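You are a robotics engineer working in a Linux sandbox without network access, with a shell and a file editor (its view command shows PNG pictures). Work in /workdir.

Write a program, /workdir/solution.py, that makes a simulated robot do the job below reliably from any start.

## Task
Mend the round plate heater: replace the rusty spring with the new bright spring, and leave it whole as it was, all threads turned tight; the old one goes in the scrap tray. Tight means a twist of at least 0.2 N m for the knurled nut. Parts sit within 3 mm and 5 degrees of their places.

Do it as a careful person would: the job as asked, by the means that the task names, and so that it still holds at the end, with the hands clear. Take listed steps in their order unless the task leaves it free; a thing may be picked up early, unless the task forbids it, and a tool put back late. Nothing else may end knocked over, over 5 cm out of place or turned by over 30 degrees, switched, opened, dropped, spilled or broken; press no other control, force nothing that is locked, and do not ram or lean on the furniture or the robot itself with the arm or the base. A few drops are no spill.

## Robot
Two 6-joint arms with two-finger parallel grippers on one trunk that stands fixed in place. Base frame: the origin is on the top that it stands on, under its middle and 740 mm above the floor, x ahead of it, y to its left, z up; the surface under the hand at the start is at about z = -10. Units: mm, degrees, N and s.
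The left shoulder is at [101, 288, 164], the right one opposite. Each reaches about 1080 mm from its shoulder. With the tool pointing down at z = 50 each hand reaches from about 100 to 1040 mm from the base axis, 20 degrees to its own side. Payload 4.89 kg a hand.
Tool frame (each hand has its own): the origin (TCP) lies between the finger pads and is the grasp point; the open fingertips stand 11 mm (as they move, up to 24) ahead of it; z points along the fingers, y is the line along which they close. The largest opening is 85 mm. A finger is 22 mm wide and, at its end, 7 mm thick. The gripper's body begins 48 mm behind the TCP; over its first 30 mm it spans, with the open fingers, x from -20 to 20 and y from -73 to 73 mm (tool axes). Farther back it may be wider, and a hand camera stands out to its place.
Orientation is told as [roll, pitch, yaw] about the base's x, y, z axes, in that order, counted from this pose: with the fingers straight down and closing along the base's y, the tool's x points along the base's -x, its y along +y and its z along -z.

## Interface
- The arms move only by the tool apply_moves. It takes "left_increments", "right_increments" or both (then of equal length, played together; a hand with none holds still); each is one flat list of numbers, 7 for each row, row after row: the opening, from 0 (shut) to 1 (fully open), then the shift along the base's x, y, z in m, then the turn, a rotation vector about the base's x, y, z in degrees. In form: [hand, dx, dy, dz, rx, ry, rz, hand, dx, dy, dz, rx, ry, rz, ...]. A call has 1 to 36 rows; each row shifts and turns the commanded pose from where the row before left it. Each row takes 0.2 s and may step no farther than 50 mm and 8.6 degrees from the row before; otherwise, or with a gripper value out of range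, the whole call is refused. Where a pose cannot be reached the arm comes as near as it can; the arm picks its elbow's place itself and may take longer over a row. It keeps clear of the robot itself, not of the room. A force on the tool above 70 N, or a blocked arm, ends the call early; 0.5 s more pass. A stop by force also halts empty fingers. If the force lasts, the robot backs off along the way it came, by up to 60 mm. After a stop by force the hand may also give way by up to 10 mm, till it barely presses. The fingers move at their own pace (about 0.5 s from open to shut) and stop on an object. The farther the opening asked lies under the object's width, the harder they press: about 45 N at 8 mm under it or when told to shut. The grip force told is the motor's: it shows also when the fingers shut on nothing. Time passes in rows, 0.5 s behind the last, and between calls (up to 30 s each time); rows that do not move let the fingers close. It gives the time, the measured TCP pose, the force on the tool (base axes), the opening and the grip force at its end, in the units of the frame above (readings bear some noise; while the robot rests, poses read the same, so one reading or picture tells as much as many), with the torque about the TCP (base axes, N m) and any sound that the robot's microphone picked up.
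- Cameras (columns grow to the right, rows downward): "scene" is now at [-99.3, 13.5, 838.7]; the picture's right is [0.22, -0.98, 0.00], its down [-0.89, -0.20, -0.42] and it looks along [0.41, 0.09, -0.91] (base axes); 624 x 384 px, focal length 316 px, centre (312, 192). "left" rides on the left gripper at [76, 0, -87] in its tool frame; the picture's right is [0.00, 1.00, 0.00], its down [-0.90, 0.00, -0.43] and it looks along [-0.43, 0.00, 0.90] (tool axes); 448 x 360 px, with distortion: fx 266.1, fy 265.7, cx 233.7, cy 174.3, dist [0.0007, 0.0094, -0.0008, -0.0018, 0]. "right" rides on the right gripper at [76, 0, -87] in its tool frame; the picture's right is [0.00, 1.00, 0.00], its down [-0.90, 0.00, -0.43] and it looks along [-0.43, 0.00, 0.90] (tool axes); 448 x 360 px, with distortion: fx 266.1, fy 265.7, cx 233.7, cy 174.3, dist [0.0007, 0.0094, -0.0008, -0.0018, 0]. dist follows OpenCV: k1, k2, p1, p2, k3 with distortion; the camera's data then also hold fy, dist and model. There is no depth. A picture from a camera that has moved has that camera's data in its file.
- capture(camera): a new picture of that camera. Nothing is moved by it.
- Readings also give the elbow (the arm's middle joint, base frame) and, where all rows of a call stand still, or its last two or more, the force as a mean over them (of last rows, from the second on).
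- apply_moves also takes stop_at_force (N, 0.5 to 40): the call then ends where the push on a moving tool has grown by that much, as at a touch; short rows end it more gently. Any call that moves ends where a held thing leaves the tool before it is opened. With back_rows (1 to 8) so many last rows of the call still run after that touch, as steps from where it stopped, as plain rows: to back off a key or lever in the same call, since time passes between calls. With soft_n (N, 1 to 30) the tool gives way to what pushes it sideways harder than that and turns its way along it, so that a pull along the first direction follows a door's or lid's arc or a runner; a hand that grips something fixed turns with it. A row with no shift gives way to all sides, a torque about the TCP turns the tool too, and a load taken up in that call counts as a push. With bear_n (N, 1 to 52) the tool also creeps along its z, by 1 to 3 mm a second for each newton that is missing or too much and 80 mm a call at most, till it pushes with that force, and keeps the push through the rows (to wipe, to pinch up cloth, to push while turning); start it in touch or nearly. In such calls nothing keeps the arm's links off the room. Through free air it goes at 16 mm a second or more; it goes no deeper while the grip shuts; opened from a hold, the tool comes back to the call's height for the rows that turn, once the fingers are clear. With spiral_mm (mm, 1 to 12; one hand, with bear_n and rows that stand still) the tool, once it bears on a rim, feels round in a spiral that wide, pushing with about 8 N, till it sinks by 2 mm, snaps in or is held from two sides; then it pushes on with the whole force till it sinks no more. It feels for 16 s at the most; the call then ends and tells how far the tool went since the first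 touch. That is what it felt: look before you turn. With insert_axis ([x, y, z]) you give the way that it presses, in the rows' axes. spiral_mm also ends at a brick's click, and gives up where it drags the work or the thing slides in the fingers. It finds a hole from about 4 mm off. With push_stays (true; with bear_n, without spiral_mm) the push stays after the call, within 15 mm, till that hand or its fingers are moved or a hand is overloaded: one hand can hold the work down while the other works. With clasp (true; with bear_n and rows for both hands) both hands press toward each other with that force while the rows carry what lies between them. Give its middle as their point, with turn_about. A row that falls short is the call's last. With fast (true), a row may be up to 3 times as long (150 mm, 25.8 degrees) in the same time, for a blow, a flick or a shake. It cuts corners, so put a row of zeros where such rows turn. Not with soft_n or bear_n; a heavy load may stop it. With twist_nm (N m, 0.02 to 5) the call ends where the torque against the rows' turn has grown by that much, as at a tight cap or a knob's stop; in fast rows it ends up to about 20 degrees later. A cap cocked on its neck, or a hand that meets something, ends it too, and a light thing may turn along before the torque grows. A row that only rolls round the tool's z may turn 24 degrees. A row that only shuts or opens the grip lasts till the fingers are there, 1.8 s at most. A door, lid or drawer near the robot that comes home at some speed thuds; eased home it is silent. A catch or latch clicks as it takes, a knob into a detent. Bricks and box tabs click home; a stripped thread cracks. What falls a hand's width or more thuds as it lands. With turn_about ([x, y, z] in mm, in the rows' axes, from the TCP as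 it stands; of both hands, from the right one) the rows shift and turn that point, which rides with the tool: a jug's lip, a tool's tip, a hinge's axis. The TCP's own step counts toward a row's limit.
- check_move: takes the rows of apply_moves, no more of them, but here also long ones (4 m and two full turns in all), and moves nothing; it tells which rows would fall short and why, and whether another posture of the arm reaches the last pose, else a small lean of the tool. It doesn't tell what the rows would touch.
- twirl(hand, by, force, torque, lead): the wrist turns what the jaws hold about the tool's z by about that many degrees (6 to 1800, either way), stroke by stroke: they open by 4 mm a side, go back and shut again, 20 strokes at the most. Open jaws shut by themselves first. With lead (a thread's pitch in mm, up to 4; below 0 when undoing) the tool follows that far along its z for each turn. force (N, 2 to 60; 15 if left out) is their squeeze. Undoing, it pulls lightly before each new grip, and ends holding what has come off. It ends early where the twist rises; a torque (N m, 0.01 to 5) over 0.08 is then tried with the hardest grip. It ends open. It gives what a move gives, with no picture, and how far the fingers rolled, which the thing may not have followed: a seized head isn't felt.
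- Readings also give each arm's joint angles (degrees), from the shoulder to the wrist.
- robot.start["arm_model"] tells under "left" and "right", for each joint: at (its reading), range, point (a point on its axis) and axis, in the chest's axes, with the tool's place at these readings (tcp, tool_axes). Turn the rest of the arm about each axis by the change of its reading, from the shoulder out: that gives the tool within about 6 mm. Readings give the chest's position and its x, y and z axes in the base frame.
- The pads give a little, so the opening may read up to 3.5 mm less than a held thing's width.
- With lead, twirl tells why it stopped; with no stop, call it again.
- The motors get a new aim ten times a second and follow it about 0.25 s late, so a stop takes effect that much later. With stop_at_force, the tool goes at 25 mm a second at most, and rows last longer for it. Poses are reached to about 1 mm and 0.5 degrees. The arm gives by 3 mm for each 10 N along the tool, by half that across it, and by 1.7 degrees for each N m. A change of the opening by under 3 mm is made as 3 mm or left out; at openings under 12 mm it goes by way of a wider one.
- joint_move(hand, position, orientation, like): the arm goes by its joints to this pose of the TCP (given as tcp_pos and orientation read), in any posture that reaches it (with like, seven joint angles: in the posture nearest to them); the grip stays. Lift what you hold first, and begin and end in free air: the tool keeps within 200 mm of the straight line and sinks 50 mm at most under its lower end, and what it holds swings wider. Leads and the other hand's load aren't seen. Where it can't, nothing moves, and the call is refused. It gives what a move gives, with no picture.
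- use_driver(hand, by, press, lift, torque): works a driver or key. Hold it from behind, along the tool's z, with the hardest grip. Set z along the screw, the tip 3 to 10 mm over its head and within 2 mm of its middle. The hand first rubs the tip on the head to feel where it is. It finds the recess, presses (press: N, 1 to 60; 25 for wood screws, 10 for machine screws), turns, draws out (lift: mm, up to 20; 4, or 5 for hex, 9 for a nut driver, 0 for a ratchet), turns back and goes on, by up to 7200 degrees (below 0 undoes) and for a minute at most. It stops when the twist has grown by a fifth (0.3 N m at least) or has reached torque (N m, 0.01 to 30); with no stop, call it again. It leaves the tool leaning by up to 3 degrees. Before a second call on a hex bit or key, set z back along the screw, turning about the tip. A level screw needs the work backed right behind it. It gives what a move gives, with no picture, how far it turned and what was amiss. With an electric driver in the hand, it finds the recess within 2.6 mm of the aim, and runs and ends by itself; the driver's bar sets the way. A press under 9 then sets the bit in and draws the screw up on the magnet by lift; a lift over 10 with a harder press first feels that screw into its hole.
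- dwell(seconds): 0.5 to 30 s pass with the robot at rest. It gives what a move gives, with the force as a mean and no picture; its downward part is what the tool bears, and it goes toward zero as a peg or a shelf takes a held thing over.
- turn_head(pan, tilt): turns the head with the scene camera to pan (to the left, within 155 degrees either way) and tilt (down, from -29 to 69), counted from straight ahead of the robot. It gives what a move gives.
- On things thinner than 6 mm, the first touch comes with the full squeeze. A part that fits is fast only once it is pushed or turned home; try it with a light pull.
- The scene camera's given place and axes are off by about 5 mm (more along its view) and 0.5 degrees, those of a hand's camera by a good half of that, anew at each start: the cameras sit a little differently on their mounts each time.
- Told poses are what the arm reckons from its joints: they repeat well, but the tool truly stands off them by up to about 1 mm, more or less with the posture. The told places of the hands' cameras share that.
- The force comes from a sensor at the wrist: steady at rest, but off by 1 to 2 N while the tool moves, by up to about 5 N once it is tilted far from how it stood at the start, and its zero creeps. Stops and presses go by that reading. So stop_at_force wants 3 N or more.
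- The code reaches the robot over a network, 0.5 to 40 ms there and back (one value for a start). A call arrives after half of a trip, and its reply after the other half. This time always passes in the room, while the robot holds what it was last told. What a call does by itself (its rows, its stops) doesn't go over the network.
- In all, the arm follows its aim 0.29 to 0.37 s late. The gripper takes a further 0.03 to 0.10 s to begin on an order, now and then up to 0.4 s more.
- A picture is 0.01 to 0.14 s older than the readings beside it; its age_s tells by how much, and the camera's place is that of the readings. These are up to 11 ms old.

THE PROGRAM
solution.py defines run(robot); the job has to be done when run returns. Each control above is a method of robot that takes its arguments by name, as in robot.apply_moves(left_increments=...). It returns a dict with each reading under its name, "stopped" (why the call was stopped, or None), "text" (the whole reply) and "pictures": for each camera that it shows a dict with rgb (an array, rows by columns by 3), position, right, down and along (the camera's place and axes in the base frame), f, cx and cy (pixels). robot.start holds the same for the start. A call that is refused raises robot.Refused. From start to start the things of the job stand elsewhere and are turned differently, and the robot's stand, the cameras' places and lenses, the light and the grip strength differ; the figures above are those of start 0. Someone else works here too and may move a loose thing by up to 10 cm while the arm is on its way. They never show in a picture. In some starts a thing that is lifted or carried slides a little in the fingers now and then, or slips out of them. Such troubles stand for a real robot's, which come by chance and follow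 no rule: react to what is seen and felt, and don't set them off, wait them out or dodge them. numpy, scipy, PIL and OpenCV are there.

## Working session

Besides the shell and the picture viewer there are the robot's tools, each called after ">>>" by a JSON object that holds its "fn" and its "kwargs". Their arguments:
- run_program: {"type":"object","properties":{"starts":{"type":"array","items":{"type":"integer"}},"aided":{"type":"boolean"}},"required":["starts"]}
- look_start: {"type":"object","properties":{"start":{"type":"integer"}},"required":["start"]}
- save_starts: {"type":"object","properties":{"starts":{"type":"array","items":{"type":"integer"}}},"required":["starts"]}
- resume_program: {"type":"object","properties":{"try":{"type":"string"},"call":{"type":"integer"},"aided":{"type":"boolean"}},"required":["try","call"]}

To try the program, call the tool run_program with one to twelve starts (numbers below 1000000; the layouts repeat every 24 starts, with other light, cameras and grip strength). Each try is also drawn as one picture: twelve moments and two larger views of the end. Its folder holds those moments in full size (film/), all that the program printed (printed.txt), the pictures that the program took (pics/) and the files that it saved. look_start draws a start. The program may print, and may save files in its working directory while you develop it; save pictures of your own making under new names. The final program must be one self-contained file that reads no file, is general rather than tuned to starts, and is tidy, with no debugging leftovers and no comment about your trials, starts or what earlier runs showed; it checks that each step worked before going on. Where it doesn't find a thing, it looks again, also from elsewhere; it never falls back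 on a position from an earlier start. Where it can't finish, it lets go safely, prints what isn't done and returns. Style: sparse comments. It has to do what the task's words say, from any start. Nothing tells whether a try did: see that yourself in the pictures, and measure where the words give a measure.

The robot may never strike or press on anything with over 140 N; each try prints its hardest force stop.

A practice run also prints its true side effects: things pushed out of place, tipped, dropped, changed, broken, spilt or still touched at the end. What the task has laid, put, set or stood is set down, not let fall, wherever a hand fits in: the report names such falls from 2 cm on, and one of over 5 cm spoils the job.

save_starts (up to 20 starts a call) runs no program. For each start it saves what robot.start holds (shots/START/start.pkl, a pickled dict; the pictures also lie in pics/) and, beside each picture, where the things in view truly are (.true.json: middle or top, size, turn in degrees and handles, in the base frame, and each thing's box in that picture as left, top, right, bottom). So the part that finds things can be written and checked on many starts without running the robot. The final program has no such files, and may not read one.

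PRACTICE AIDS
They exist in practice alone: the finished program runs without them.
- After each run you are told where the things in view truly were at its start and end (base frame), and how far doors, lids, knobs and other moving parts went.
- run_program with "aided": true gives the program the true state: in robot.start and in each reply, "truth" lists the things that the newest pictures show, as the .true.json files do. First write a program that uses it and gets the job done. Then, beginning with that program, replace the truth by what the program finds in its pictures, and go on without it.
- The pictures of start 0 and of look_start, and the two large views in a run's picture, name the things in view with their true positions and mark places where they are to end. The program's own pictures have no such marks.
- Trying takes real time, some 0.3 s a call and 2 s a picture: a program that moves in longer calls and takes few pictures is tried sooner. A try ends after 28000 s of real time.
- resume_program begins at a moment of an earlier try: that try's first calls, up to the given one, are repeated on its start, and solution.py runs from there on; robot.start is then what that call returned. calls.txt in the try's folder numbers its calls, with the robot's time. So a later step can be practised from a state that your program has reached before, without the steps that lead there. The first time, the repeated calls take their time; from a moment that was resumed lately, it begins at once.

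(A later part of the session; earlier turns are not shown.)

View /workdir/pics/m.png

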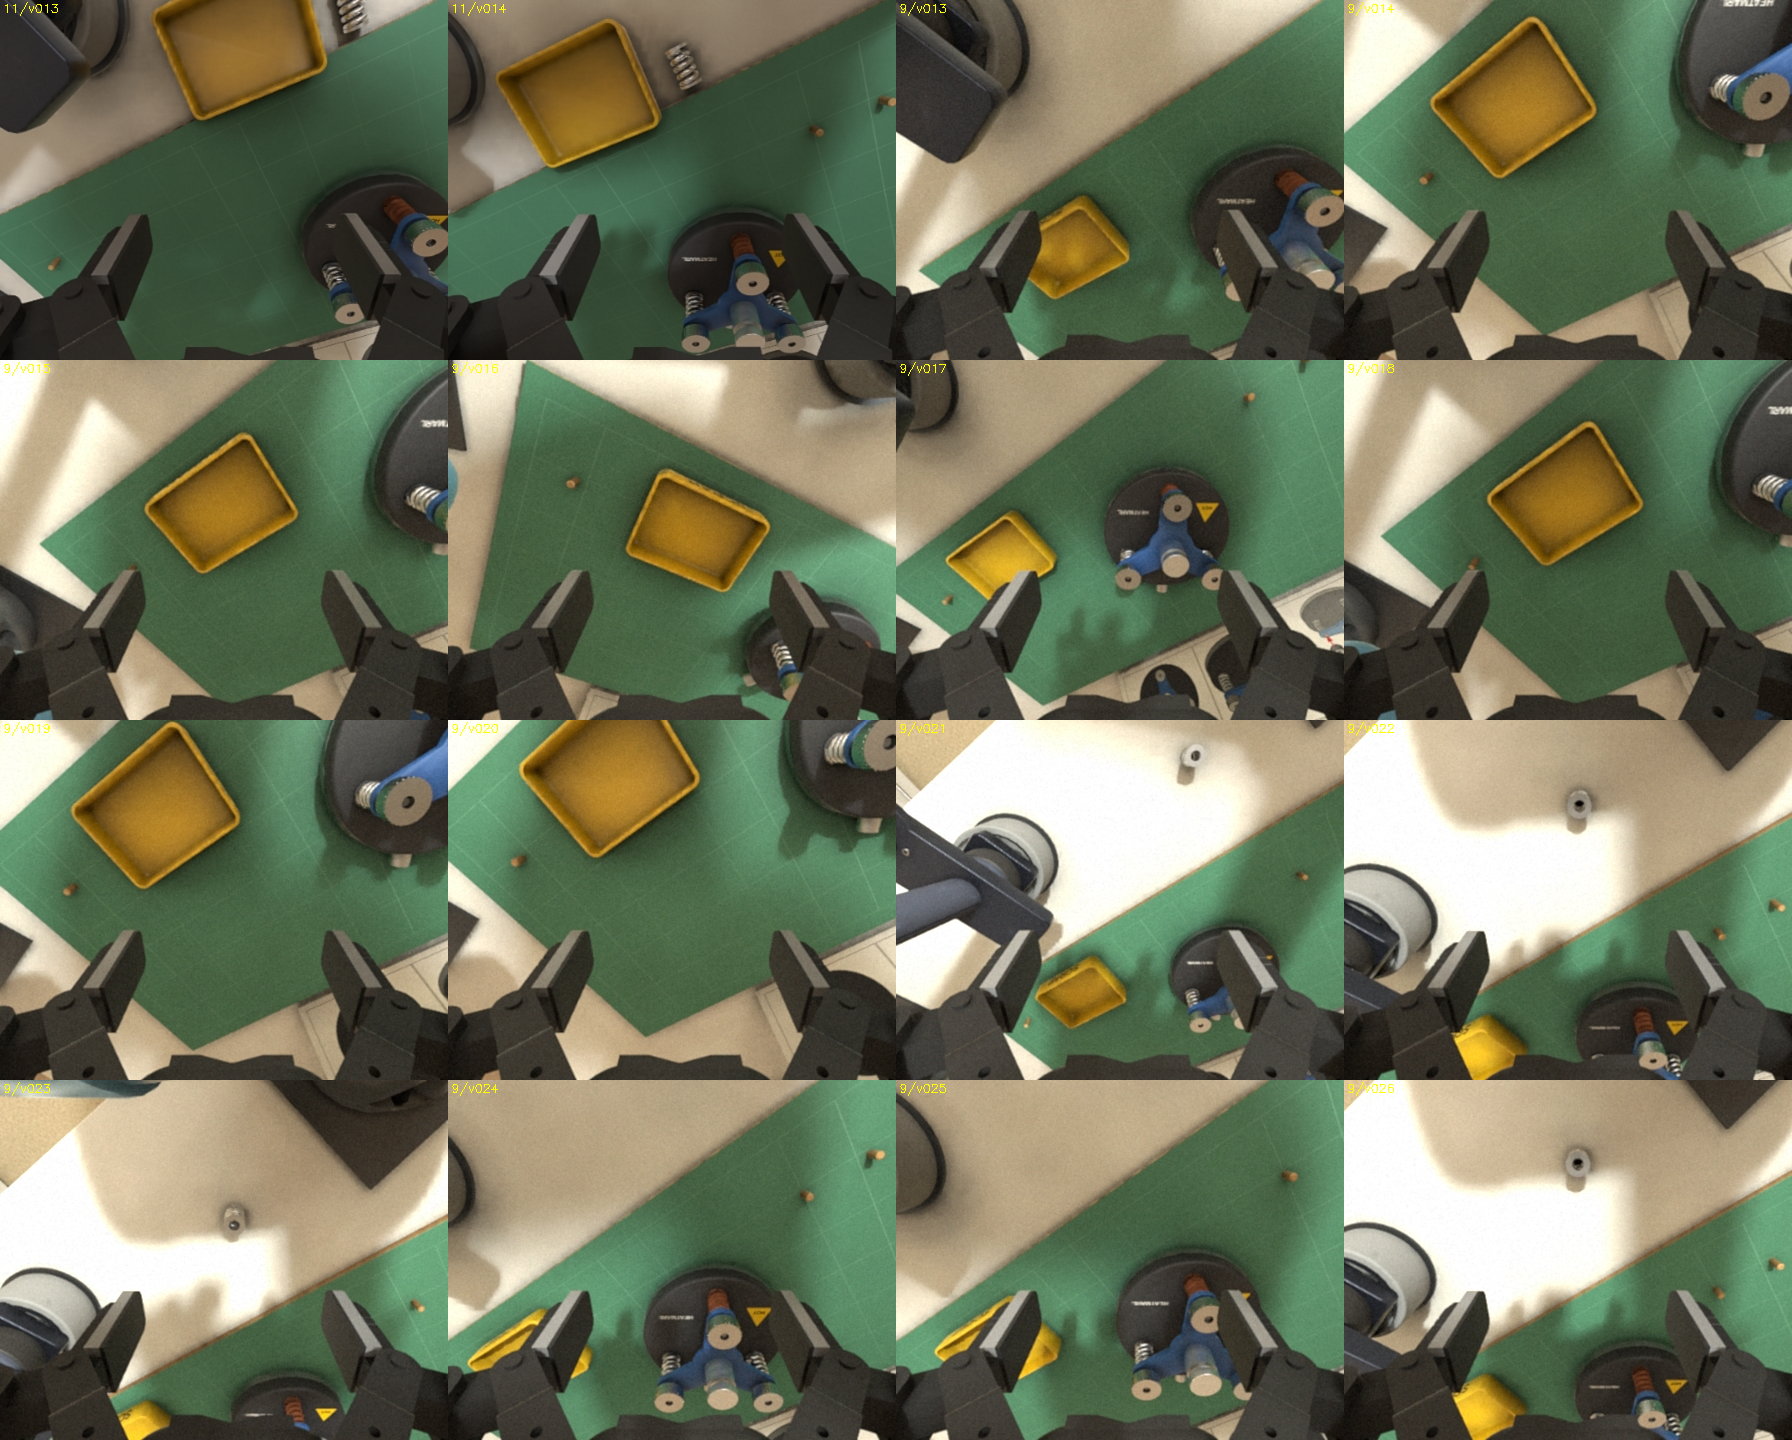

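```bash
cd /workdir && cat dev/build.sh && wc -l dev/src/* && cat dev/src/a_vision.py
```

```text
#!/bin/bash
# build.sh final | dev [experiment.py]
cd /workdir
cat dev/src/*.py > solution.py
if [ "$1" = dev ]; then cat dev/wrap.py >> solution.py; [ -n "$2" ] && cat "$2" >> solution.py; fi
python3 -m py_compile solution.py && wc -l solution.py; rm -rf __pycache__
  256 dev/src/a_vision.py
  101 dev/src/b_things.py
  100 dev/src/c_arm.py
  247 dev/src/d_bench.py
  258 dev/src/e_job.py
  962 total
"""Replaces the rusty spring of the round plate heater. Lengths are in mm, angles in degrees."""
from itertools import product

import cv2
import numpy as np
from scipy import ndimage
from scipy.optimize import least_squares
from scipy.spatial.transform import Rotation

UP = np.array([0.0, 0.0, 1.0])


class Trouble(Exception):
    """A step that cannot be finished."""


# Geometry

def turn(vector):
    """Rotation matrix of a rotation vector."""
    return cv2.Rodrigues(np.radians(np.asarray(vector, float)))[0]


def yawed(yaw, pitch=0.0):
    return turn([0, 0, yaw]) @ turn([0, pitch, 0])


def heading(vector):
    return float(np.degrees(np.arctan2(vector[1], vector[0])))


def wrap(angle, period=360):
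    return (angle + period / 2) % period - period / 2


def at(point, z):
    return np.array([point[0], point[1], z], float)


def apart(a, b):
    """Level distance."""
    return np.linalg.norm(np.asarray(a)[..., :2] - np.asarray(b)[..., :2], axis=-1)


def compass(count):
    angles = np.linspace(0, 2 * np.pi, count, endpoint=False)
    return np.stack([np.cos(angles), np.sin(angles), np.zeros(count)], axis=1)


def lattice(half_x, half_y, spacing):
    x, y = np.meshgrid(*(spacing * np.arange(-(half // spacing), half // spacing + 1) for half in (half_x, half_y)))
    return np.dstack([x, y, np.zeros_like(x)])


class Pose:
    def __init__(self, pos, axes=None):
        self.pos = np.array(pos, float)
        self.axes = np.eye(3) if axes is None else axes

    def __call__(self, points):
        return np.asarray(points) @ self.axes.T + self.pos

    def __mul__(self, other):
        return Pose(self(other.pos), self.axes @ other.axes)

    def inverse(self):
        return Pose(-self.pos @ self.axes, self.axes.T)

    def nudged(self, step):
        return Pose(self.pos + step[:3], turn(step[3:6]) @ self.axes)

    def raised(self, rise):
        return Pose(self.pos + rise * UP, self.axes)

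    def third_nearest(self, yaw):
        """The same pose of a three-fold thing, with the yaw that is nearest to the given one."""
        return Pose(self.pos, yawed(yaw + wrap(self.yaw - yaw, 120)))

    @property
    def yaw(self):
        return wrap(heading(self.axes[:, 1]) - 90)

    @property
    def lean(self):
        return float(np.degrees(np.arccos(min(1.0, abs(self.axes[2, 2])))))


# Vision

def sample(image, pixels):
    """Image values at a two-dimensional array of pixels."""
    return cv2.remap(image, pixels.astype(np.float32), None, cv2.INTER_LINEAR, borderMode=cv2.BORDER_REPLICATE)


class View:
    """A picture with the geometry of its camera; only its first rows are used, so as to leave out the fingers."""

    def __init__(self, picture, mount=None, rows=None):
        axes = np.stack([picture["right"], picture["down"], picture["along"]], axis=1)
        self.told = Pose(picture["position"], Rotation.from_matrix(axes).as_matrix())
        self.camera = self.told if mount is None else self.told * mount
        self.focal = np.array([picture["f"], picture.get("fy", picture["f"])])
        self.centre = np.array([picture["cx"], picture["cy"]])
        self.dist = np.array(picture.get("dist", np.zeros(5)), float)
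        self.rgb = cv2.GaussianBlur(np.asarray(picture["rgb"], np.float32)[:rows], (0, 0), 0.6)
        red, green, blue = cv2.split(self.rgb)
        self.layers = {
            "any": np.dstack([(red + green + blue) / 3, 1.5 * (red - green), (red + green) / 2 - blue]),
            "blue": blue - (red + 2 * green) / 3,
            "yellow": (red + green) / 2 - blue,
            "green": green - red,
            "ungreen": red - green,
        }

    def project(self, points):
        local = (np.asarray(points, float) - self.camera.pos) @ self.camera.axes
        depth = np.maximum(local[..., 2], 1.0)
        x, y = np.clip(local[..., 0] / depth, -2, 2), np.clip(local[..., 1] / depth, -2, 2)
        k1, k2, p1, p2, k3 = self.dist
        r2 = x * x + y * y
        gain = 1 + r2 * (k1 + r2 * (k2 + r2 * k3))
        u = x * gain + 2 * p1 * x * y + p2 * (r2 + 2 * x * x)
        v = y * gain + p1 * (r2 + 2 * y * y) + 2 * p2 * x * y
        return np.stack([u, v], axis=-1) * self.focal + self.centre

    def slide(self, point, z):
        """The point at the height z that lies on the same line of sight."""
        ray = point - self.camera.pos
        return self.camera.pos + ray * (z - self.camera.pos[2]) / ray[2]

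    def shows(self, pixels, margin=2):
        size = np.array(self.rgb.shape[1::-1])
        return np.all((pixels >= margin) & (pixels <= size - 1 - margin), axis=-1)

    def rustiness(self, points):
        red, green, blue = np.median(sample(self.rgb, self.project(points)[None])[0], axis=0)
        return (red - green - abs(green - blue) / 2) / (red + green + blue + 1)

    def greens(self, points):
        """Which of a grid of points are seen as bare green board."""
        rgb = cv2.GaussianBlur(self.rgb, (0, 0), 1.0)
        green = rgb[..., 1] > np.maximum(1.2 * rgb[..., 0], 1.05 * rgb[..., 2]) + 2
        pixels = self.project(points)
        return self.shows(pixels) & (sample(cv2.erode(green.astype(np.float32), None), pixels) > 0.9)


class Outline:
    """Edge points of a level face, their outward normals, the layer they show in and the wall's depth below."""

    def __init__(self, points, normals, layer="any", wall=0.0, yaws=(0,)):
        self.points, self.normals = np.array(points, float), np.array(normals, float)
        self.layer, self.wall, self.yaws = layer, wall, yaws

    def tripled(self, offset):
        thirds = [yawed(yaw).T for yaw in (0, 120, 240)]
        return Outline(np.vstack([(self.points + offset) @ third for third in thirds]),
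                       np.vstack([self.normals @ third for third in thirds]), self.layer, self.wall, range(0, 120, 3))


def ring(radius, hole=0.0, z=0.0, layer="any", count=40):
    rim, bore = compass(count), compass(count // 2 if hole else 0)
    return Outline(np.vstack([rim * radius, bore * hole]) + z * UP, np.vstack([rim, -bore]), layer)


def polygon(corners, z, layer, count, yaws=(0,)):
    """The corners run anticlockwise."""
    corners = np.array([at(corner, z) for corner in corners])
    sides = np.roll(corners, -1, axis=0) - corners
    normals = np.cross(sides, UP) / np.linalg.norm(sides, axis=1, keepdims=True)
    return Outline(np.vstack([corners + share * sides for share in np.linspace(0.12, 0.88, count)]),
                   np.tile(normals, (count, 1)), layer, yaws=yaws)


def rectangle(half, z, layer, count, yaw_step):
    return polygon(np.array([(1, 1), (-1, 1), (-1, -1), (1, -1)]) * half, z, layer, count, range(0, 180, yaw_step))


def coils():
    """A spring that lies along x."""
    turns = lattice(15, 6, 2).reshape(-1, 3)
    flanks = np.array([(x, side, 0) for x in range(-15, 16, 2) for side in (-1, 1)])
    return Outline(np.vstack([turns, flanks * (1, 9, 0)]), np.vstack([[(1, 0, 0)] * len(turns), flanks * (0, 1, 0)]),
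                   yaws=range(0, 180, 6))


def three_arms(z):
    """The bracket's blue plate."""
    edge = [((x, side * (16.5 - 0.102 * x), 0), (0.1, side * 0.995, 0))
            for side in (-1, 1) for x in np.linspace(24, 50, 7)]
    for x, radius, ways in ((52, 11.2, compass(24)[np.r_[-5:6]]), (52, -3.75, compass(12)), (0, 24, compass(36)[5:8])):
        edge += [(way * abs(radius) + (x, 0, 0), way * np.sign(radius)) for way in ways]
    return Outline(*zip(*edge), "blue", wall=6.0).tripled(z * UP)


def sightings(view, outline, centre, reach, least, spacing=1.0):
    """Level poses of an outline round a point, as (score, pose), best first."""
    size = int(apart(outline.points, (0, 0)).max() / spacing) + 2
    grid = centre + lattice(reach + size * spacing, reach + size * spacing, spacing)
    pixels = view.project(grid + outline.points[0, 2] * UP)
    down, across = np.gradient(np.atleast_3d(sample(view.layers[outline.layer], pixels)), axis=(0, 1))
    noise = 3.0 * np.linalg.norm(np.gradient(pixels, axis=0), axis=2) + 1e-3
    power = 2 if outline.layer == "any" else 1  # a doubled angle makes light and dark edges alike
    slope = -across - 1j * down
    field = np.sum(slope ** power, axis=2) / (np.sum(abs(slope) ** 2, axis=2) + noise ** 2) ** (power / 2)
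    field = (field * view.shows(pixels)).astype(np.complex64)
    best, yaws = np.zeros(field.shape), np.zeros(field.shape)
    for yaw in outline.yaws:
        columns, rows, _ = np.round(outline.points @ yawed(yaw).T / spacing).astype(int).T + size
        stencil = np.zeros((2 * size + 1, 2 * size + 1), np.complex64)
        np.add.at(stencil, (rows, columns), (outline.normals @ yawed(yaw).T @ (1, 1j, 0)) ** power / len(rows))
        score = sum(cv2.filter2D(part(field).copy(), -1, part(stencil).copy()) for part in (np.real, np.imag))
        best, yaws = np.maximum(best, score), np.where(score > best, yaw, yaws)
    peaks = (best > least) & (best == ndimage.maximum_filter(best, 2 * size)) & (apart(grid, centre) <= reach)
    found = [(score, Pose(pos, yawed(yaw))) for score, pos, yaw in zip(best[peaks], grid[peaks], yaws[peaks])]
    return sorted(found, key=lambda sighting: -sighting[0])


class Edges:
    """The picture edges that lie within reach (pixels) of an outline."""

    def __init__(self, view, outline, pose, reach):
        facing = np.sum((pose.inverse()(view.camera.pos) - outline.points) * outline.normals, axis=1) > 0
        points = outline.points - np.outer(facing * outline.wall, UP)
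        pixels = view.project(pose(points))
        along = view.project(pose(points + 0.2 * np.cross(UP, outline.normals))) - pixels
        across = along[:, ::-1] * (-1, 1) / (np.linalg.norm(along, axis=1, keepdims=True) + 1e-9)
        steps = np.arange(-reach - 1, reach + 1.01, 0.25)
        profile = sample(view.layers[outline.layer], pixels[:, None] + steps[:, None] * across[:, None])
        drop = profile[:, :-8] - profile[:, 8:]
        drop = np.linalg.norm(drop, axis=2) if drop.ndim == 3 else drop
        drop = ndimage.gaussian_filter1d(drop, 1.0, axis=1, mode="nearest")
        best, strength = drop.argmax(axis=1), drop.max(axis=1)
        good = view.shows(pixels, reach + 2) & (best > 0) & (best < drop.shape[1] - 1) & (strength > 3)
        self.view, self.points, self.across = view, points[good], across[good]
        self.pixels = (pixels + steps[4:-4][best, None] * across)[good]
        self.weights = np.minimum(1, strength[good] / 15)

    def misses(self, pose):
        return np.sum((self.view.project(pose(self.points)) - self.pixels) * self.across, axis=1)


def fit(views, outlines, pose, slack, reaches=(4, 2.5, 2)):
    """Fits a pose to edges; slack is how far each of its six values may stray. Gives it with the share of edges met."""
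    scales = np.diag(np.array(slack, float))[np.nonzero(slack)]

    def misses(values):
        return np.concatenate([edges.misses(pose.nudged(values @ scales)) for edges in found])

    values = np.zeros(len(scales))
    for reach in reaches:
        found = [Edges(view, outline, pose.nudged(values @ scales), reach) for view, outline in product(views, outlines)]
        weights = np.concatenate([edges.weights for edges in found])
        values = least_squares(lambda trial: np.append(misses(trial) * weights, trial / 2), values,
                               loss="cauchy", f_scale=reach / 4, max_nfev=15).x
    total = len(views) * sum(len(outline.points) for outline in outlines)
    return pose.nudged(values @ scales), np.sum(abs(misses(values)) < 1.0) / total
```

```bash
cd /workdir && cat dev/src/b_things.py dev/src/c_arm.py
```

```text
# The things of the job; heights count from the top of the green board

TABLE, TRAY_FLOOR, TRAY_RIM, PLATE, STUD_TIP, NUT_TOP, KNOB_TOP = -9, 4, 25, 28, 80, 82, 98
THREAD_TURNS, THREAD_PITCH = 6, 1.0
BOARD_HALF, TRAY_HALF = np.array([170, 370]), np.array([55, 42.5])
PLATE_RADIUS, STUDS = 75, 52 * compass(3)

BOARD_EDGE = rectangle(BOARD_HALF, 0, "green", 60, 2)
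LABEL = polygon([(15.5, -43), (39.3, -56.3), (39.3, -29.7)], PLATE, "yellow", 13)
NUT_FACES = ring(13.1, 3.45).tripled(at(STUDS[0], NUT_TOP))
COILS = coils()


class Thing:
    """Found by its first outline, which has to score `least` on a grid of `spacing`, then fitted with `slack`."""
    pose = None
    half = 0.0  # height of the pose's origin over the foot
    spacing = 2
    slack = (5, 5, 0, 0, 0, 5)

    def postures(self):
        """The ways it may rest: outline, least score, height of the origin and pitch."""
        return [(self.outlines[0], self.least, self.half, 0)]

    def confirm(self, view, pose):
        """The completed pose of a sighting, or None if it is something else."""
        return pose


class Heater(Thing):
    name, outlines, least = "heater", [ring(PLATE_RADIUS, z=25, layer="ungreen", count=90), LABEL], 0.2

    def confirm(self, view, pose):
        inside = (LABEL.points + LABEL.points.mean(axis=0) / 4) / 1.25
        poses = [Pose(pose.pos, yawed(yaw)) for yaw in range(0, 360, 2)]
        yellow = sample(view.layers["yellow"], view.project([turned(inside) for turned in poses])).mean(axis=1)
        return poses[yellow.argmax()] if yellow.max() > np.median(yellow) + 20 else None

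    def bumps(self):
        """Top middles and radii of upright cylinders that enclose it."""
        studs = [(self.pose(at(stud, STUD_TIP)), 3) for stud in STUDS]
        return [(self.pose(PLATE * UP), PLATE_RADIUS + 1), (self.pose((-80, 0, 22)), 9), *studs]


class Tray(Thing):
    name, outlines, least = "scrap tray", [rectangle(TRAY_HALF, TRAY_RIM, "yellow", 24, 3)], 0.4


class Part(Thing):
    """The fingertips take it `bite` below its top; seat and grip are its poses on the heater and in the hand."""
    grip = None
    spacing = 1
    slack = (3, 3, 8, 0, 0, 0)
    room = 45

    def __init__(self, name, seat=None):
        self.name, self.seat = name, seat

    @property
    def lying(self):
        return self.pose.lean > 45

    def bumps(self):
        if self.lying:
            return [(self.pose(end * self.half * UP) + self.radius * UP, self.radius + 2) for end in (-0.5, 0.5)]
        return [(self.pose(self.half * UP), self.radius)]


class Nut(Part):
    outlines, least = [ring(13.1, 3.45, 8)], 0.55
    radius, half, bite = 13, 8, 13


class Spring(Part):
    outlines, least = [ring(9.2, 4.7, 16)], 0.55
    radius, half, bite = 9.25, 16, 18
    rusty = False

    def postures(self):
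        return super().postures() + [(COILS, 0.35, self.radius, 90)]

    def rustiness(self, view, pose):
        return view.rustiness(pose.pos + (pose.lean < 45) * self.half * UP + 7 * compass(24))

    def confirm(self, view, pose):
        return pose if (self.rustiness(view, pose) > 0.08) == self.rusty else None


class Bracket(Part):
    outlines, least = [three_arms(-13), ring(11.5, z=19)], 0.3
    radius, half, bite = 12, 19, 20
    spacing, slack, room = 2, (3, 3, 8, 8, 8, 5), 82

    def confirm(self, view, pose):
        return pose.third_nearest(self.pose.yaw)

    def bumps(self):
        arms = [(self.pose(at(share * stud, -13)), 14) for stud, share in product(STUDS, (0.3, 0.65, 0.95))]
        return super().bumps() + arms


# The arm; a hand's axes are those of the base while it points down at yaw 0, with its camera towards -x

OPEN, FINGERTIP, PAD = 85, 24, 11
WRIST, WRIST_LINK, SHOULDER_OFFSET, ROLL_LIMIT = 242, 100, 133, 167


class Arm:
    """Moves one hand through steps, each of them a pose or an opening."""

    def __init__(self, robot, side):
        self.robot, self.side, self.reply = robot, side, robot.start
        self.foot = np.add(robot.start["arm_model"][side]["point"][0], robot.start["chest position"])
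        self.sign = np.sign(self.foot[1])
        self.aim, self.opening = self.pose, min(OPEN, self.width)

    def reading(self, name):
        return np.array(self.reply[f"{self.side}_{name}"], float)

    @property
    def pose(self):
        axes = Rotation.from_euler("xyz", self.reading("orientation"), degrees=True).as_matrix()
        return Pose(self.reading("tcp_pos"), axes)

    @property
    def width(self):
        return float(self.reading("gripper_width"))

    def bearing(self, pose):
        """Heading of the arm's plane, from which the wrist rolls equally far either way."""
        wrist = pose(WRIST * UP)
        aside = np.degrees(np.arcsin(min(1.0, SHOULDER_OFFSET / apart(wrist, self.foot))))
        return heading(wrist - self.foot) + self.sign * aside

    def roll(self, pose):
        return wrap(pose.yaw - self.bearing(pose))

    def angles(self, pose):
        roll, pitch, _ = Rotation.from_matrix(pose.axes).as_euler("xyz", degrees=True)
        return np.array([roll, pitch, self.bearing(pose) + self.roll(pose)])

    def hull(self, pose, opening):
        """Points on the outside of the fingers, the gripper, its camera and the wrist."""
        slices = [(-FINGERTIP, PAD, 8), (0, PAD, 12), (14, 14, 20), (27, 19, 33), (48, 20, 48), (78, 20, 48)]
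        points = [(x, side * (opening / 2 + y), z) for z, half, thickness in slices
                  for x, y, side in product((-half, 0, half), np.linspace(0, thickness, 4), (-1, 1))]
        link = np.cross(pose.axes[:, 2], yawed(self.bearing(pose))[:, 1])
        balls = [(pose((-76, 0, 92)), 28), (pose(100 * UP), 40), (pose(160 * UP), 48), (pose(WRIST * UP), 65),
                 (pose(WRIST * UP) + WRIST_LINK * link / np.linalg.norm(link), 70)]
        bowl = np.vstack([compass(16) * np.cos(dip) - UP * np.sin(dip) for dip in np.radians([0, 40, 65, 90])])
        return np.vstack([pose(points)] + [centre + radius * bowl for centre, radius in balls])

    def rows(self, steps, pace=45, swing=8.4):
        """Yields the rows for some steps, each with the aim that it leaves."""
        aim, opening = self.aim, self.opening
        for step in steps:
            if not isinstance(step, Pose):
                opening, step = step, aim
            origin, angles = aim.pos, self.angles(aim)
            way, turns = step.pos - origin, self.angles(step) - angles
            only_rolls = max(aim.lean, step.lean) < 0.3 and np.linalg.norm(way) < 1.5
            needed = max(np.linalg.norm(way) / pace, np.linalg.norm(turns) / max(swing, 23.9 * only_rolls))
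            for share in np.linspace(0, 1, int(needed) + 2)[1:]:
                shift = np.round(origin + share * way - aim.pos, 1)
                axes = Rotation.from_euler("xyz", angles + share * turns, degrees=True).as_matrix()
                spin = Rotation.from_matrix(axes @ aim.axes.T).as_rotvec(degrees=True)
                aim = Pose(aim.pos + shift, axes)
                yield np.r_[opening / OPEN, shift / 1000, spin], aim

    def increments(self, rows):
        return {f"{self.side}_increments": np.concatenate([row for row, _ in rows]).tolist()}

    def reaches(self, *steps):
        try:
            reply = self.robot.check_move(**self.increments(self.rows(steps, pace=100, swing=30)))
        except self.robot.Refused:
            return False
        return "fall short" not in reply["text"]

    def move(self, *steps, pace=45, **options):
        """Gives the reason if the move was stopped."""
        rows = list(self.rows(steps, pace))
        for first in range(0, len(rows), 36):
            batch = rows[first:first + 36]
            self.reply = self.robot.apply_moves(**self.increments(batch), **options)
            self.opening, self.aim = OPEN * batch[-1][0][0], batch[-1][1]
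            if self.reply["stopped"]:
                break
        stopped, pose = self.reply["stopped"], self.pose
        if "bear_n" in options or (stopped and "twist_nm" in options):
            self.aim = pose
        elif stopped or np.linalg.norm(self.reading("wrist_force")) < 2.5:
            askew = np.linalg.norm(pose.axes - self.aim.axes) > 0.02
            self.aim = Pose(np.where(abs(pose.pos - self.aim.pos) > 0.9, pose.pos, self.aim.pos),
                            pose.axes if askew else self.aim.axes)
        return stopped

    def picture(self):
        return self.robot.capture(camera=self.side)["pictures"][self.side]
```

```bash
cd /workdir && cat dev/src/d_bench.py
```

```text
# Finding things and moving among them

CRUISE, SURVEY, ALOFT = 150, 220, 390
BOARD_GRID = lattice(*BOARD_HALF, 2)


class Bench:
    """Knows where the things are and takes the working hand among them."""

    def __init__(self, robot):
        self.robot = robot
        self.arm, self.idle = Arm(robot, "left"), Arm(robot, "right")
        self.heater, self.tray = Heater(), Tray()
        self.nuts = [Nut("knurled nut", Pose(at(stud, NUT_TOP - Nut.half))) for stud in STUDS]
        self.bracket = Bracket("bracket", Pose((KNOB_TOP - Bracket.half) * UP))
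        self.springs = [Spring("spring", Pose(at(stud, PLATE + Spring.half))) for stud in STUDS]
        self.new = Spring("new spring")
        self.parts = [*self.nuts, self.bracket, *self.springs, self.new]
        self.board = self.mount = self.bias = self.load = None
        self.green = np.zeros(BOARD_GRID.shape[:2], bool)
        self.failures = 0

    @property
    def floor(self):
        return self.board.pos[2]

    def others(self, thing):
        return [part for part in self.parts if part.pose and part not in (thing, self.load)]

    def relief(self, points, margin=0.0, skip=None):
        """Height of whatever stands under the points, or within the margin of them."""
        on_board = self.board.inverse()(points)[:, :2]
        heights = self.floor + TABLE * np.any(abs(on_board) > BOARD_HALF + margin / 2, axis=1)
        leaflet = 2 * (on_board[:, 0] + margin - BOARD_HALF[0]) - 30
        heights = np.maximum(heights, self.floor + np.minimum(leaflet, 280))
        if self.tray.pose and skip is not self.tray:
            outside = np.max(abs(self.tray.pose.inverse()(points)[:, :2]) - TRAY_HALF, axis=1)
            tray = self.tray.pose.pos[2] + np.where(outside > -5 - margin, TRAY_RIM, TRAY_FLOOR)
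            heights = np.where(outside < margin, tray, heights)
        for thing in [self.heater] * (skip is not self.heater) + self.others(skip):
            for top, radius in thing.bumps():
                heights = np.where(apart(points, top) < radius + margin, np.maximum(heights, top[2]), heights)
        return heights

    def support(self, point, thing):
        return np.median(self.relief(point + 8 * compass(9), skip=thing))

    def clear(self, pose, opening, skip=None):
        hull = self.arm.hull(pose, opening)
        return np.all(hull[:, 2] > self.relief(hull, 3.0, skip))

    def route(self, goal, opening=OPEN, skip=None):
        """Poses that lead over the work to straight above the goal, or None if the hand cannot get to the goal."""
        if abs(self.arm.roll(goal)) > ROLL_LIMIT + 1 or not self.clear(goal, opening, skip):
            return None
        start, end = (pose.raised(max(0.0, self.floor + CRUISE - pose.pos[2])) for pose in (self.arm.aim, goal))
        hub = [Pose(at(self.heater.pose.pos, self.floor + SURVEY), yawed(pose.yaw)) for pose in (start, end)]
        for steps in ([start, end], [start, *hub, end]):
            flight = [pose for _, pose in self.arm.rows(steps, 100, 30) if pose.pos[2] > self.floor + CRUISE - 1]
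            if all(self.clear(pose, OPEN) for pose in flight) and self.arm.reaches(*steps, goal):
                return steps
        return None

    def move(self, *steps, **options):
        """Moves the hand, and notices a collision or a lost load. Tells whether the move was stopped."""
        stopped = self.arm.move(*steps, **options)
        if self.load:
            part = self.load
            part.pose = self.arm.pose * part.grip
            if self.arm.width < max(self.arm.opening + 1, 1.4 * part.radius) or "left the tool" in (stopped or ""):
                self.load = None
                raise Trouble(f"the {part.name} is not in the fingers")
        if stopped and set(options) <= {"pace"}:
            raise Trouble(f"the arm was {stopped}")
        return bool(stopped)

    def approach(self, goals, opening=OPEN, skip=None):
        """Goes above the first of the goals that can be reached and gives it, or None."""
        for goal in goals:
            steps = self.route(goal, opening, skip)
            if steps:
                self.move(*steps, *([] if self.load else [opening]))
                return goal
        return None

    def lower(self, goal, beyond=0.0):
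        """Sinks to the goal, or beyond it, till something is touched. Gives the height left above the goal."""
        for _ in range(3):
            height = self.arm.pose.pos[2]
            if not self.move(goal.raised(8), pace=5, stop_at_force=4):
                self.move(goal.raised(-beyond), pace=2, stop_at_force=4)
                break
            if self.arm.pose.pos[2] > height - 2:
                break
        return self.arm.pose.pos[2] - goal.pos[2]

    def rise(self):
        self.move(self.arm.aim.raised(max(0.0, self.floor + CRUISE - self.arm.aim.pos[2])), pace=25)

    def yaws(self, first=None):
        """All hand yaws, beginning with the usual one; after a failure they begin elsewhere."""
        first = self.heater.pose.yaw + 180 - 50 * self.failures if first is None else first
        return [first + offset for offset in sorted(range(-160, 181, 20), key=abs)]

    def look(self, point, aheads, height=CRUISE, yaw=None):
        """A view from above a point, with the hand ahead of it by one of the given lengths; None if out of reach."""
        over = at(point, self.floor + height)
        goals = (Pose(over + ahead * yawed(yaw)[:, 0], yawed(yaw)) for ahead, yaw in product(aheads, self.yaws(yaw)))
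        if not self.approach(goals):
            return None
        view = View(self.arm.picture(), self.mount)
        self.green |= view.greens(self.board(BOARD_GRID))
        return view

    def sight(self, view, thing, point, reach):
        """Poses in which a thing may be showing round a point, best first."""
        found = []
        near = isinstance(thing, Part) and apart(point, self.heater.pose.pos) < thing.room + 30 + reach
        levels = (-3, PLATE, 48, 68) if near else (-3,)
        for level, (outline, least, rest, pitch) in product(levels, thing.postures()):
            top = outline.points[0, 2] * UP
            for score, pose in sightings(view, outline, at(point, self.floor + level + rest), reach, least, thing.spacing):
                support = self.support(pose.pos, thing)
                if abs(support - self.floor - level) < 12:
                    pose.pos = view.slide(pose.pos + top, support + rest + top[2]) - top
                elif pitch or level < 0 or apart(pose.pos, self.heater.pose.pos) > thing.room + 30:
                    continue
                pose = thing.confirm(view, Pose(pose.pos, yawed(pose.yaw, pitch)))
                rivals = [other for other in self.others(thing) if pitch or type(other) is type(thing)]
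                if pose and all(apart(view.slide(rival.pose.pos, pose.pos[2]), pose.pos) > 18 for rival in rivals):
                    found.append((score - least, pose))
        return [pose for _, pose in sorted(found, key=lambda sighting: -sighting[0])]

    def find(self, thing):
        """Looks where a thing was last, then farther and farther off; what it sees it checks from straight above."""
        last = thing.pose.pos if thing.pose else self.heater.pose.pos / 2
        stations = self.board(lattice(160, 320, 160).reshape(-1, 3) - (90, 0, 0))
        for point, height in [(last, CRUISE)] + [(point, SURVEY) for point in stations[apart(stations, last).argsort()]]:
            wide = self.look(point, (0, -60, -120), height)
            for guess in self.sight(wide, thing, point, 180)[:3] if wide else []:
                close = self.look(guess.pos, (50 if thing.spacing == 1 else 20, 0, -40))
                for pose in self.sight(close, thing, guess.pos, 20)[:1] if close else []:
                    share = 1.0
                    if pose.lean < 45:
                        pose, share = fit([wide, close], thing.outlines, pose, thing.slack, (4 * thing.spacing, 3, 2))
                    if share > thing.least:
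                        thing.pose = pose
                        return
        raise Trouble(f"the {thing.name} was not found")

    def overview(self):
        """Looks down on the heater, always from the same side; gives the view and the heater's pose as it shows."""
        view = self.look(self.heater.pose.pos, (15, -20), yaw=self.heater.pose.yaw + 180)
        if not view:
            raise Trouble("the heater is out of reach")
        pose, share = fit([view], self.heater.outlines, self.heater.pose, self.heater.slack, (6, 3, 2))
        return view, pose if share > 0.45 else None

    def check_heater(self):
        """Brings the poses of the heater and of the parts on it up to date, and gives the view."""
        before = self.heater.pose
        view, shown = self.overview()
        if not shown:
            self.find(self.heater)
            view, shown = self.overview()
        self.heater.pose = shown * self.bias if shown else self.heater.pose
        for part in self.others(self.heater):
            if apart(part.pose.pos, before.pos) < PLATE_RADIUS:
                part.pose = self.heater.pose * before.inverse() * part.pose
        return view

    def scan_room(self):
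        """Finds the board, the heater and the tray roughly with the scene camera."""
        for pan in (None, 0, 45, -45, 100, -100):
            if pan is not None:
                self.robot.turn_head(pan=pan, tilt=62)
            view = View(self.robot.capture(camera="scene")["pictures"]["scene"])
            for _, board in sightings(view, BOARD_EDGE, np.zeros(3), 600, 0.25, 8)[:1]:
                board, _ = fit([view], [BOARD_EDGE], board, (15, 15, 0, 0, 0, 3))
                self.board = Pose(board.pos, yawed(board.yaw + 180 * (board.axes[:, 0] @ board.pos < 0)))
                for thing, least in ((self.heater, 0.4), (self.tray, 0.75)):
                    seen = [pose for _, pose in sightings(view, thing.outlines[0], board.pos, 420, least, 3)
                            if self.board.inverse()(pose.pos)[0] < BOARD_HALF[0] - 40]
                    thing.pose = seen[0] if seen else thing.pose
            if self.heater.pose and self.tray.pose:
                return
        if not self.heater.pose:
            raise Trouble("the heater was not found")

    def feel_height(self):
        """Sets the board's height by a touch on the bracket's knob."""
        top = self.heater.pose((KNOB_TOP + FINGERTIP) * UP)
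        knob = self.approach((Pose(top, yawed(yaw)) for yaw in self.yaws()), 0, self.bracket)
        rise = self.lower(knob.raised(10), beyond=28) + 10 if knob else np.inf
        if abs(rise) > 16:
            raise Trouble("the bracket's knob was not felt where it was seen")
        self.board, self.heater.pose = self.board.raised(rise), self.heater.pose.raised(rise)

    def calibrate(self):
        """Measures the heater's pose, and how the hand camera sits on its mount, from the nuts seen all round."""
        heater = self.heater.pose
        views = [self.look(heater.pos + side * self.board.axes[:, 1], [0], SURVEY) for side in (-130, 130)]
        views += [self.look(heater.pos, [25], yaw=self.arm.bearing(heater) + roll) for roll in (135, 45, -45, -135)]
        views = [view for view in views if view]
        seen = [(view, fit([view], [NUT_FACES], pose.third_nearest(heater.yaw), (5, 5, 10, 0, 0, 5))[0])
                for view in views for _, pose in sightings(view, NUT_FACES, heater.pos, 25, 0.25, 1.5)[:1]]
        if len(seen) < 4:
            raise Trouble("the nuts were not seen")

        def misses(values):
            for view in views:
                view.camera = view.told * Pose(np.zeros(3)).nudged(values)
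            return np.concatenate([edges.misses(moved(values)) * edges.weights for edges in found])

        def moved(values):
            return heater.nudged(np.r_[values[6:8], 0, 0, 0, values[8]])

        best = np.zeros(9)
        for reach in (3, 2, 2):
            found = [Edges(view, NUT_FACES, pose, reach) for view, pose in seen]
            best = least_squares(lambda values: np.append(misses(values), values[:6] / (8, 8, 8, 1, 1, 1)), best,
                                 loss="cauchy", f_scale=reach / 4).x
            met = np.sum(abs(misses(best)) < 1)
            seen = [(view, moved(best)) for view, _ in seen]
        if met < 0.6 * len(seen) * len(NUT_FACES.points):
            raise Trouble("the pictures of the heater do not agree")
        self.mount, self.heater.pose = Pose(np.zeros(3)).nudged(best), moved(best)
        self.board, _ = fit(views, [BOARD_EDGE], self.board, (15, 15, 0, 0, 0, 2), (16, 8, 3))
        self.green = np.any([view.greens(self.board(BOARD_GRID)) for view in views], axis=0)

    def survey(self):
        for arm in (self.idle, self.arm):
            arm.move(OPEN, Pose(at(arm.aim.pos, ALOFT), arm.aim.axes))
            arm.move(Pose(at(arm.foot + (340, 60 * arm.sign, 0), ALOFT)))
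        self.scan_room()
        self.heater.pose = Pose(self.heater.pose.pos, yawed(self.board.yaw + 180))
        self.find(self.heater)
        self.feel_height()
        self.calibrate()
        _, shown = self.overview()
        if not shown:
            raise Trouble("the heater's plate was not seen")
        self.bias = shown.inverse() * self.heater.pose
        for part in (*self.nuts, self.bracket, *self.springs):
            part.pose = self.heater.pose * part.seat
```

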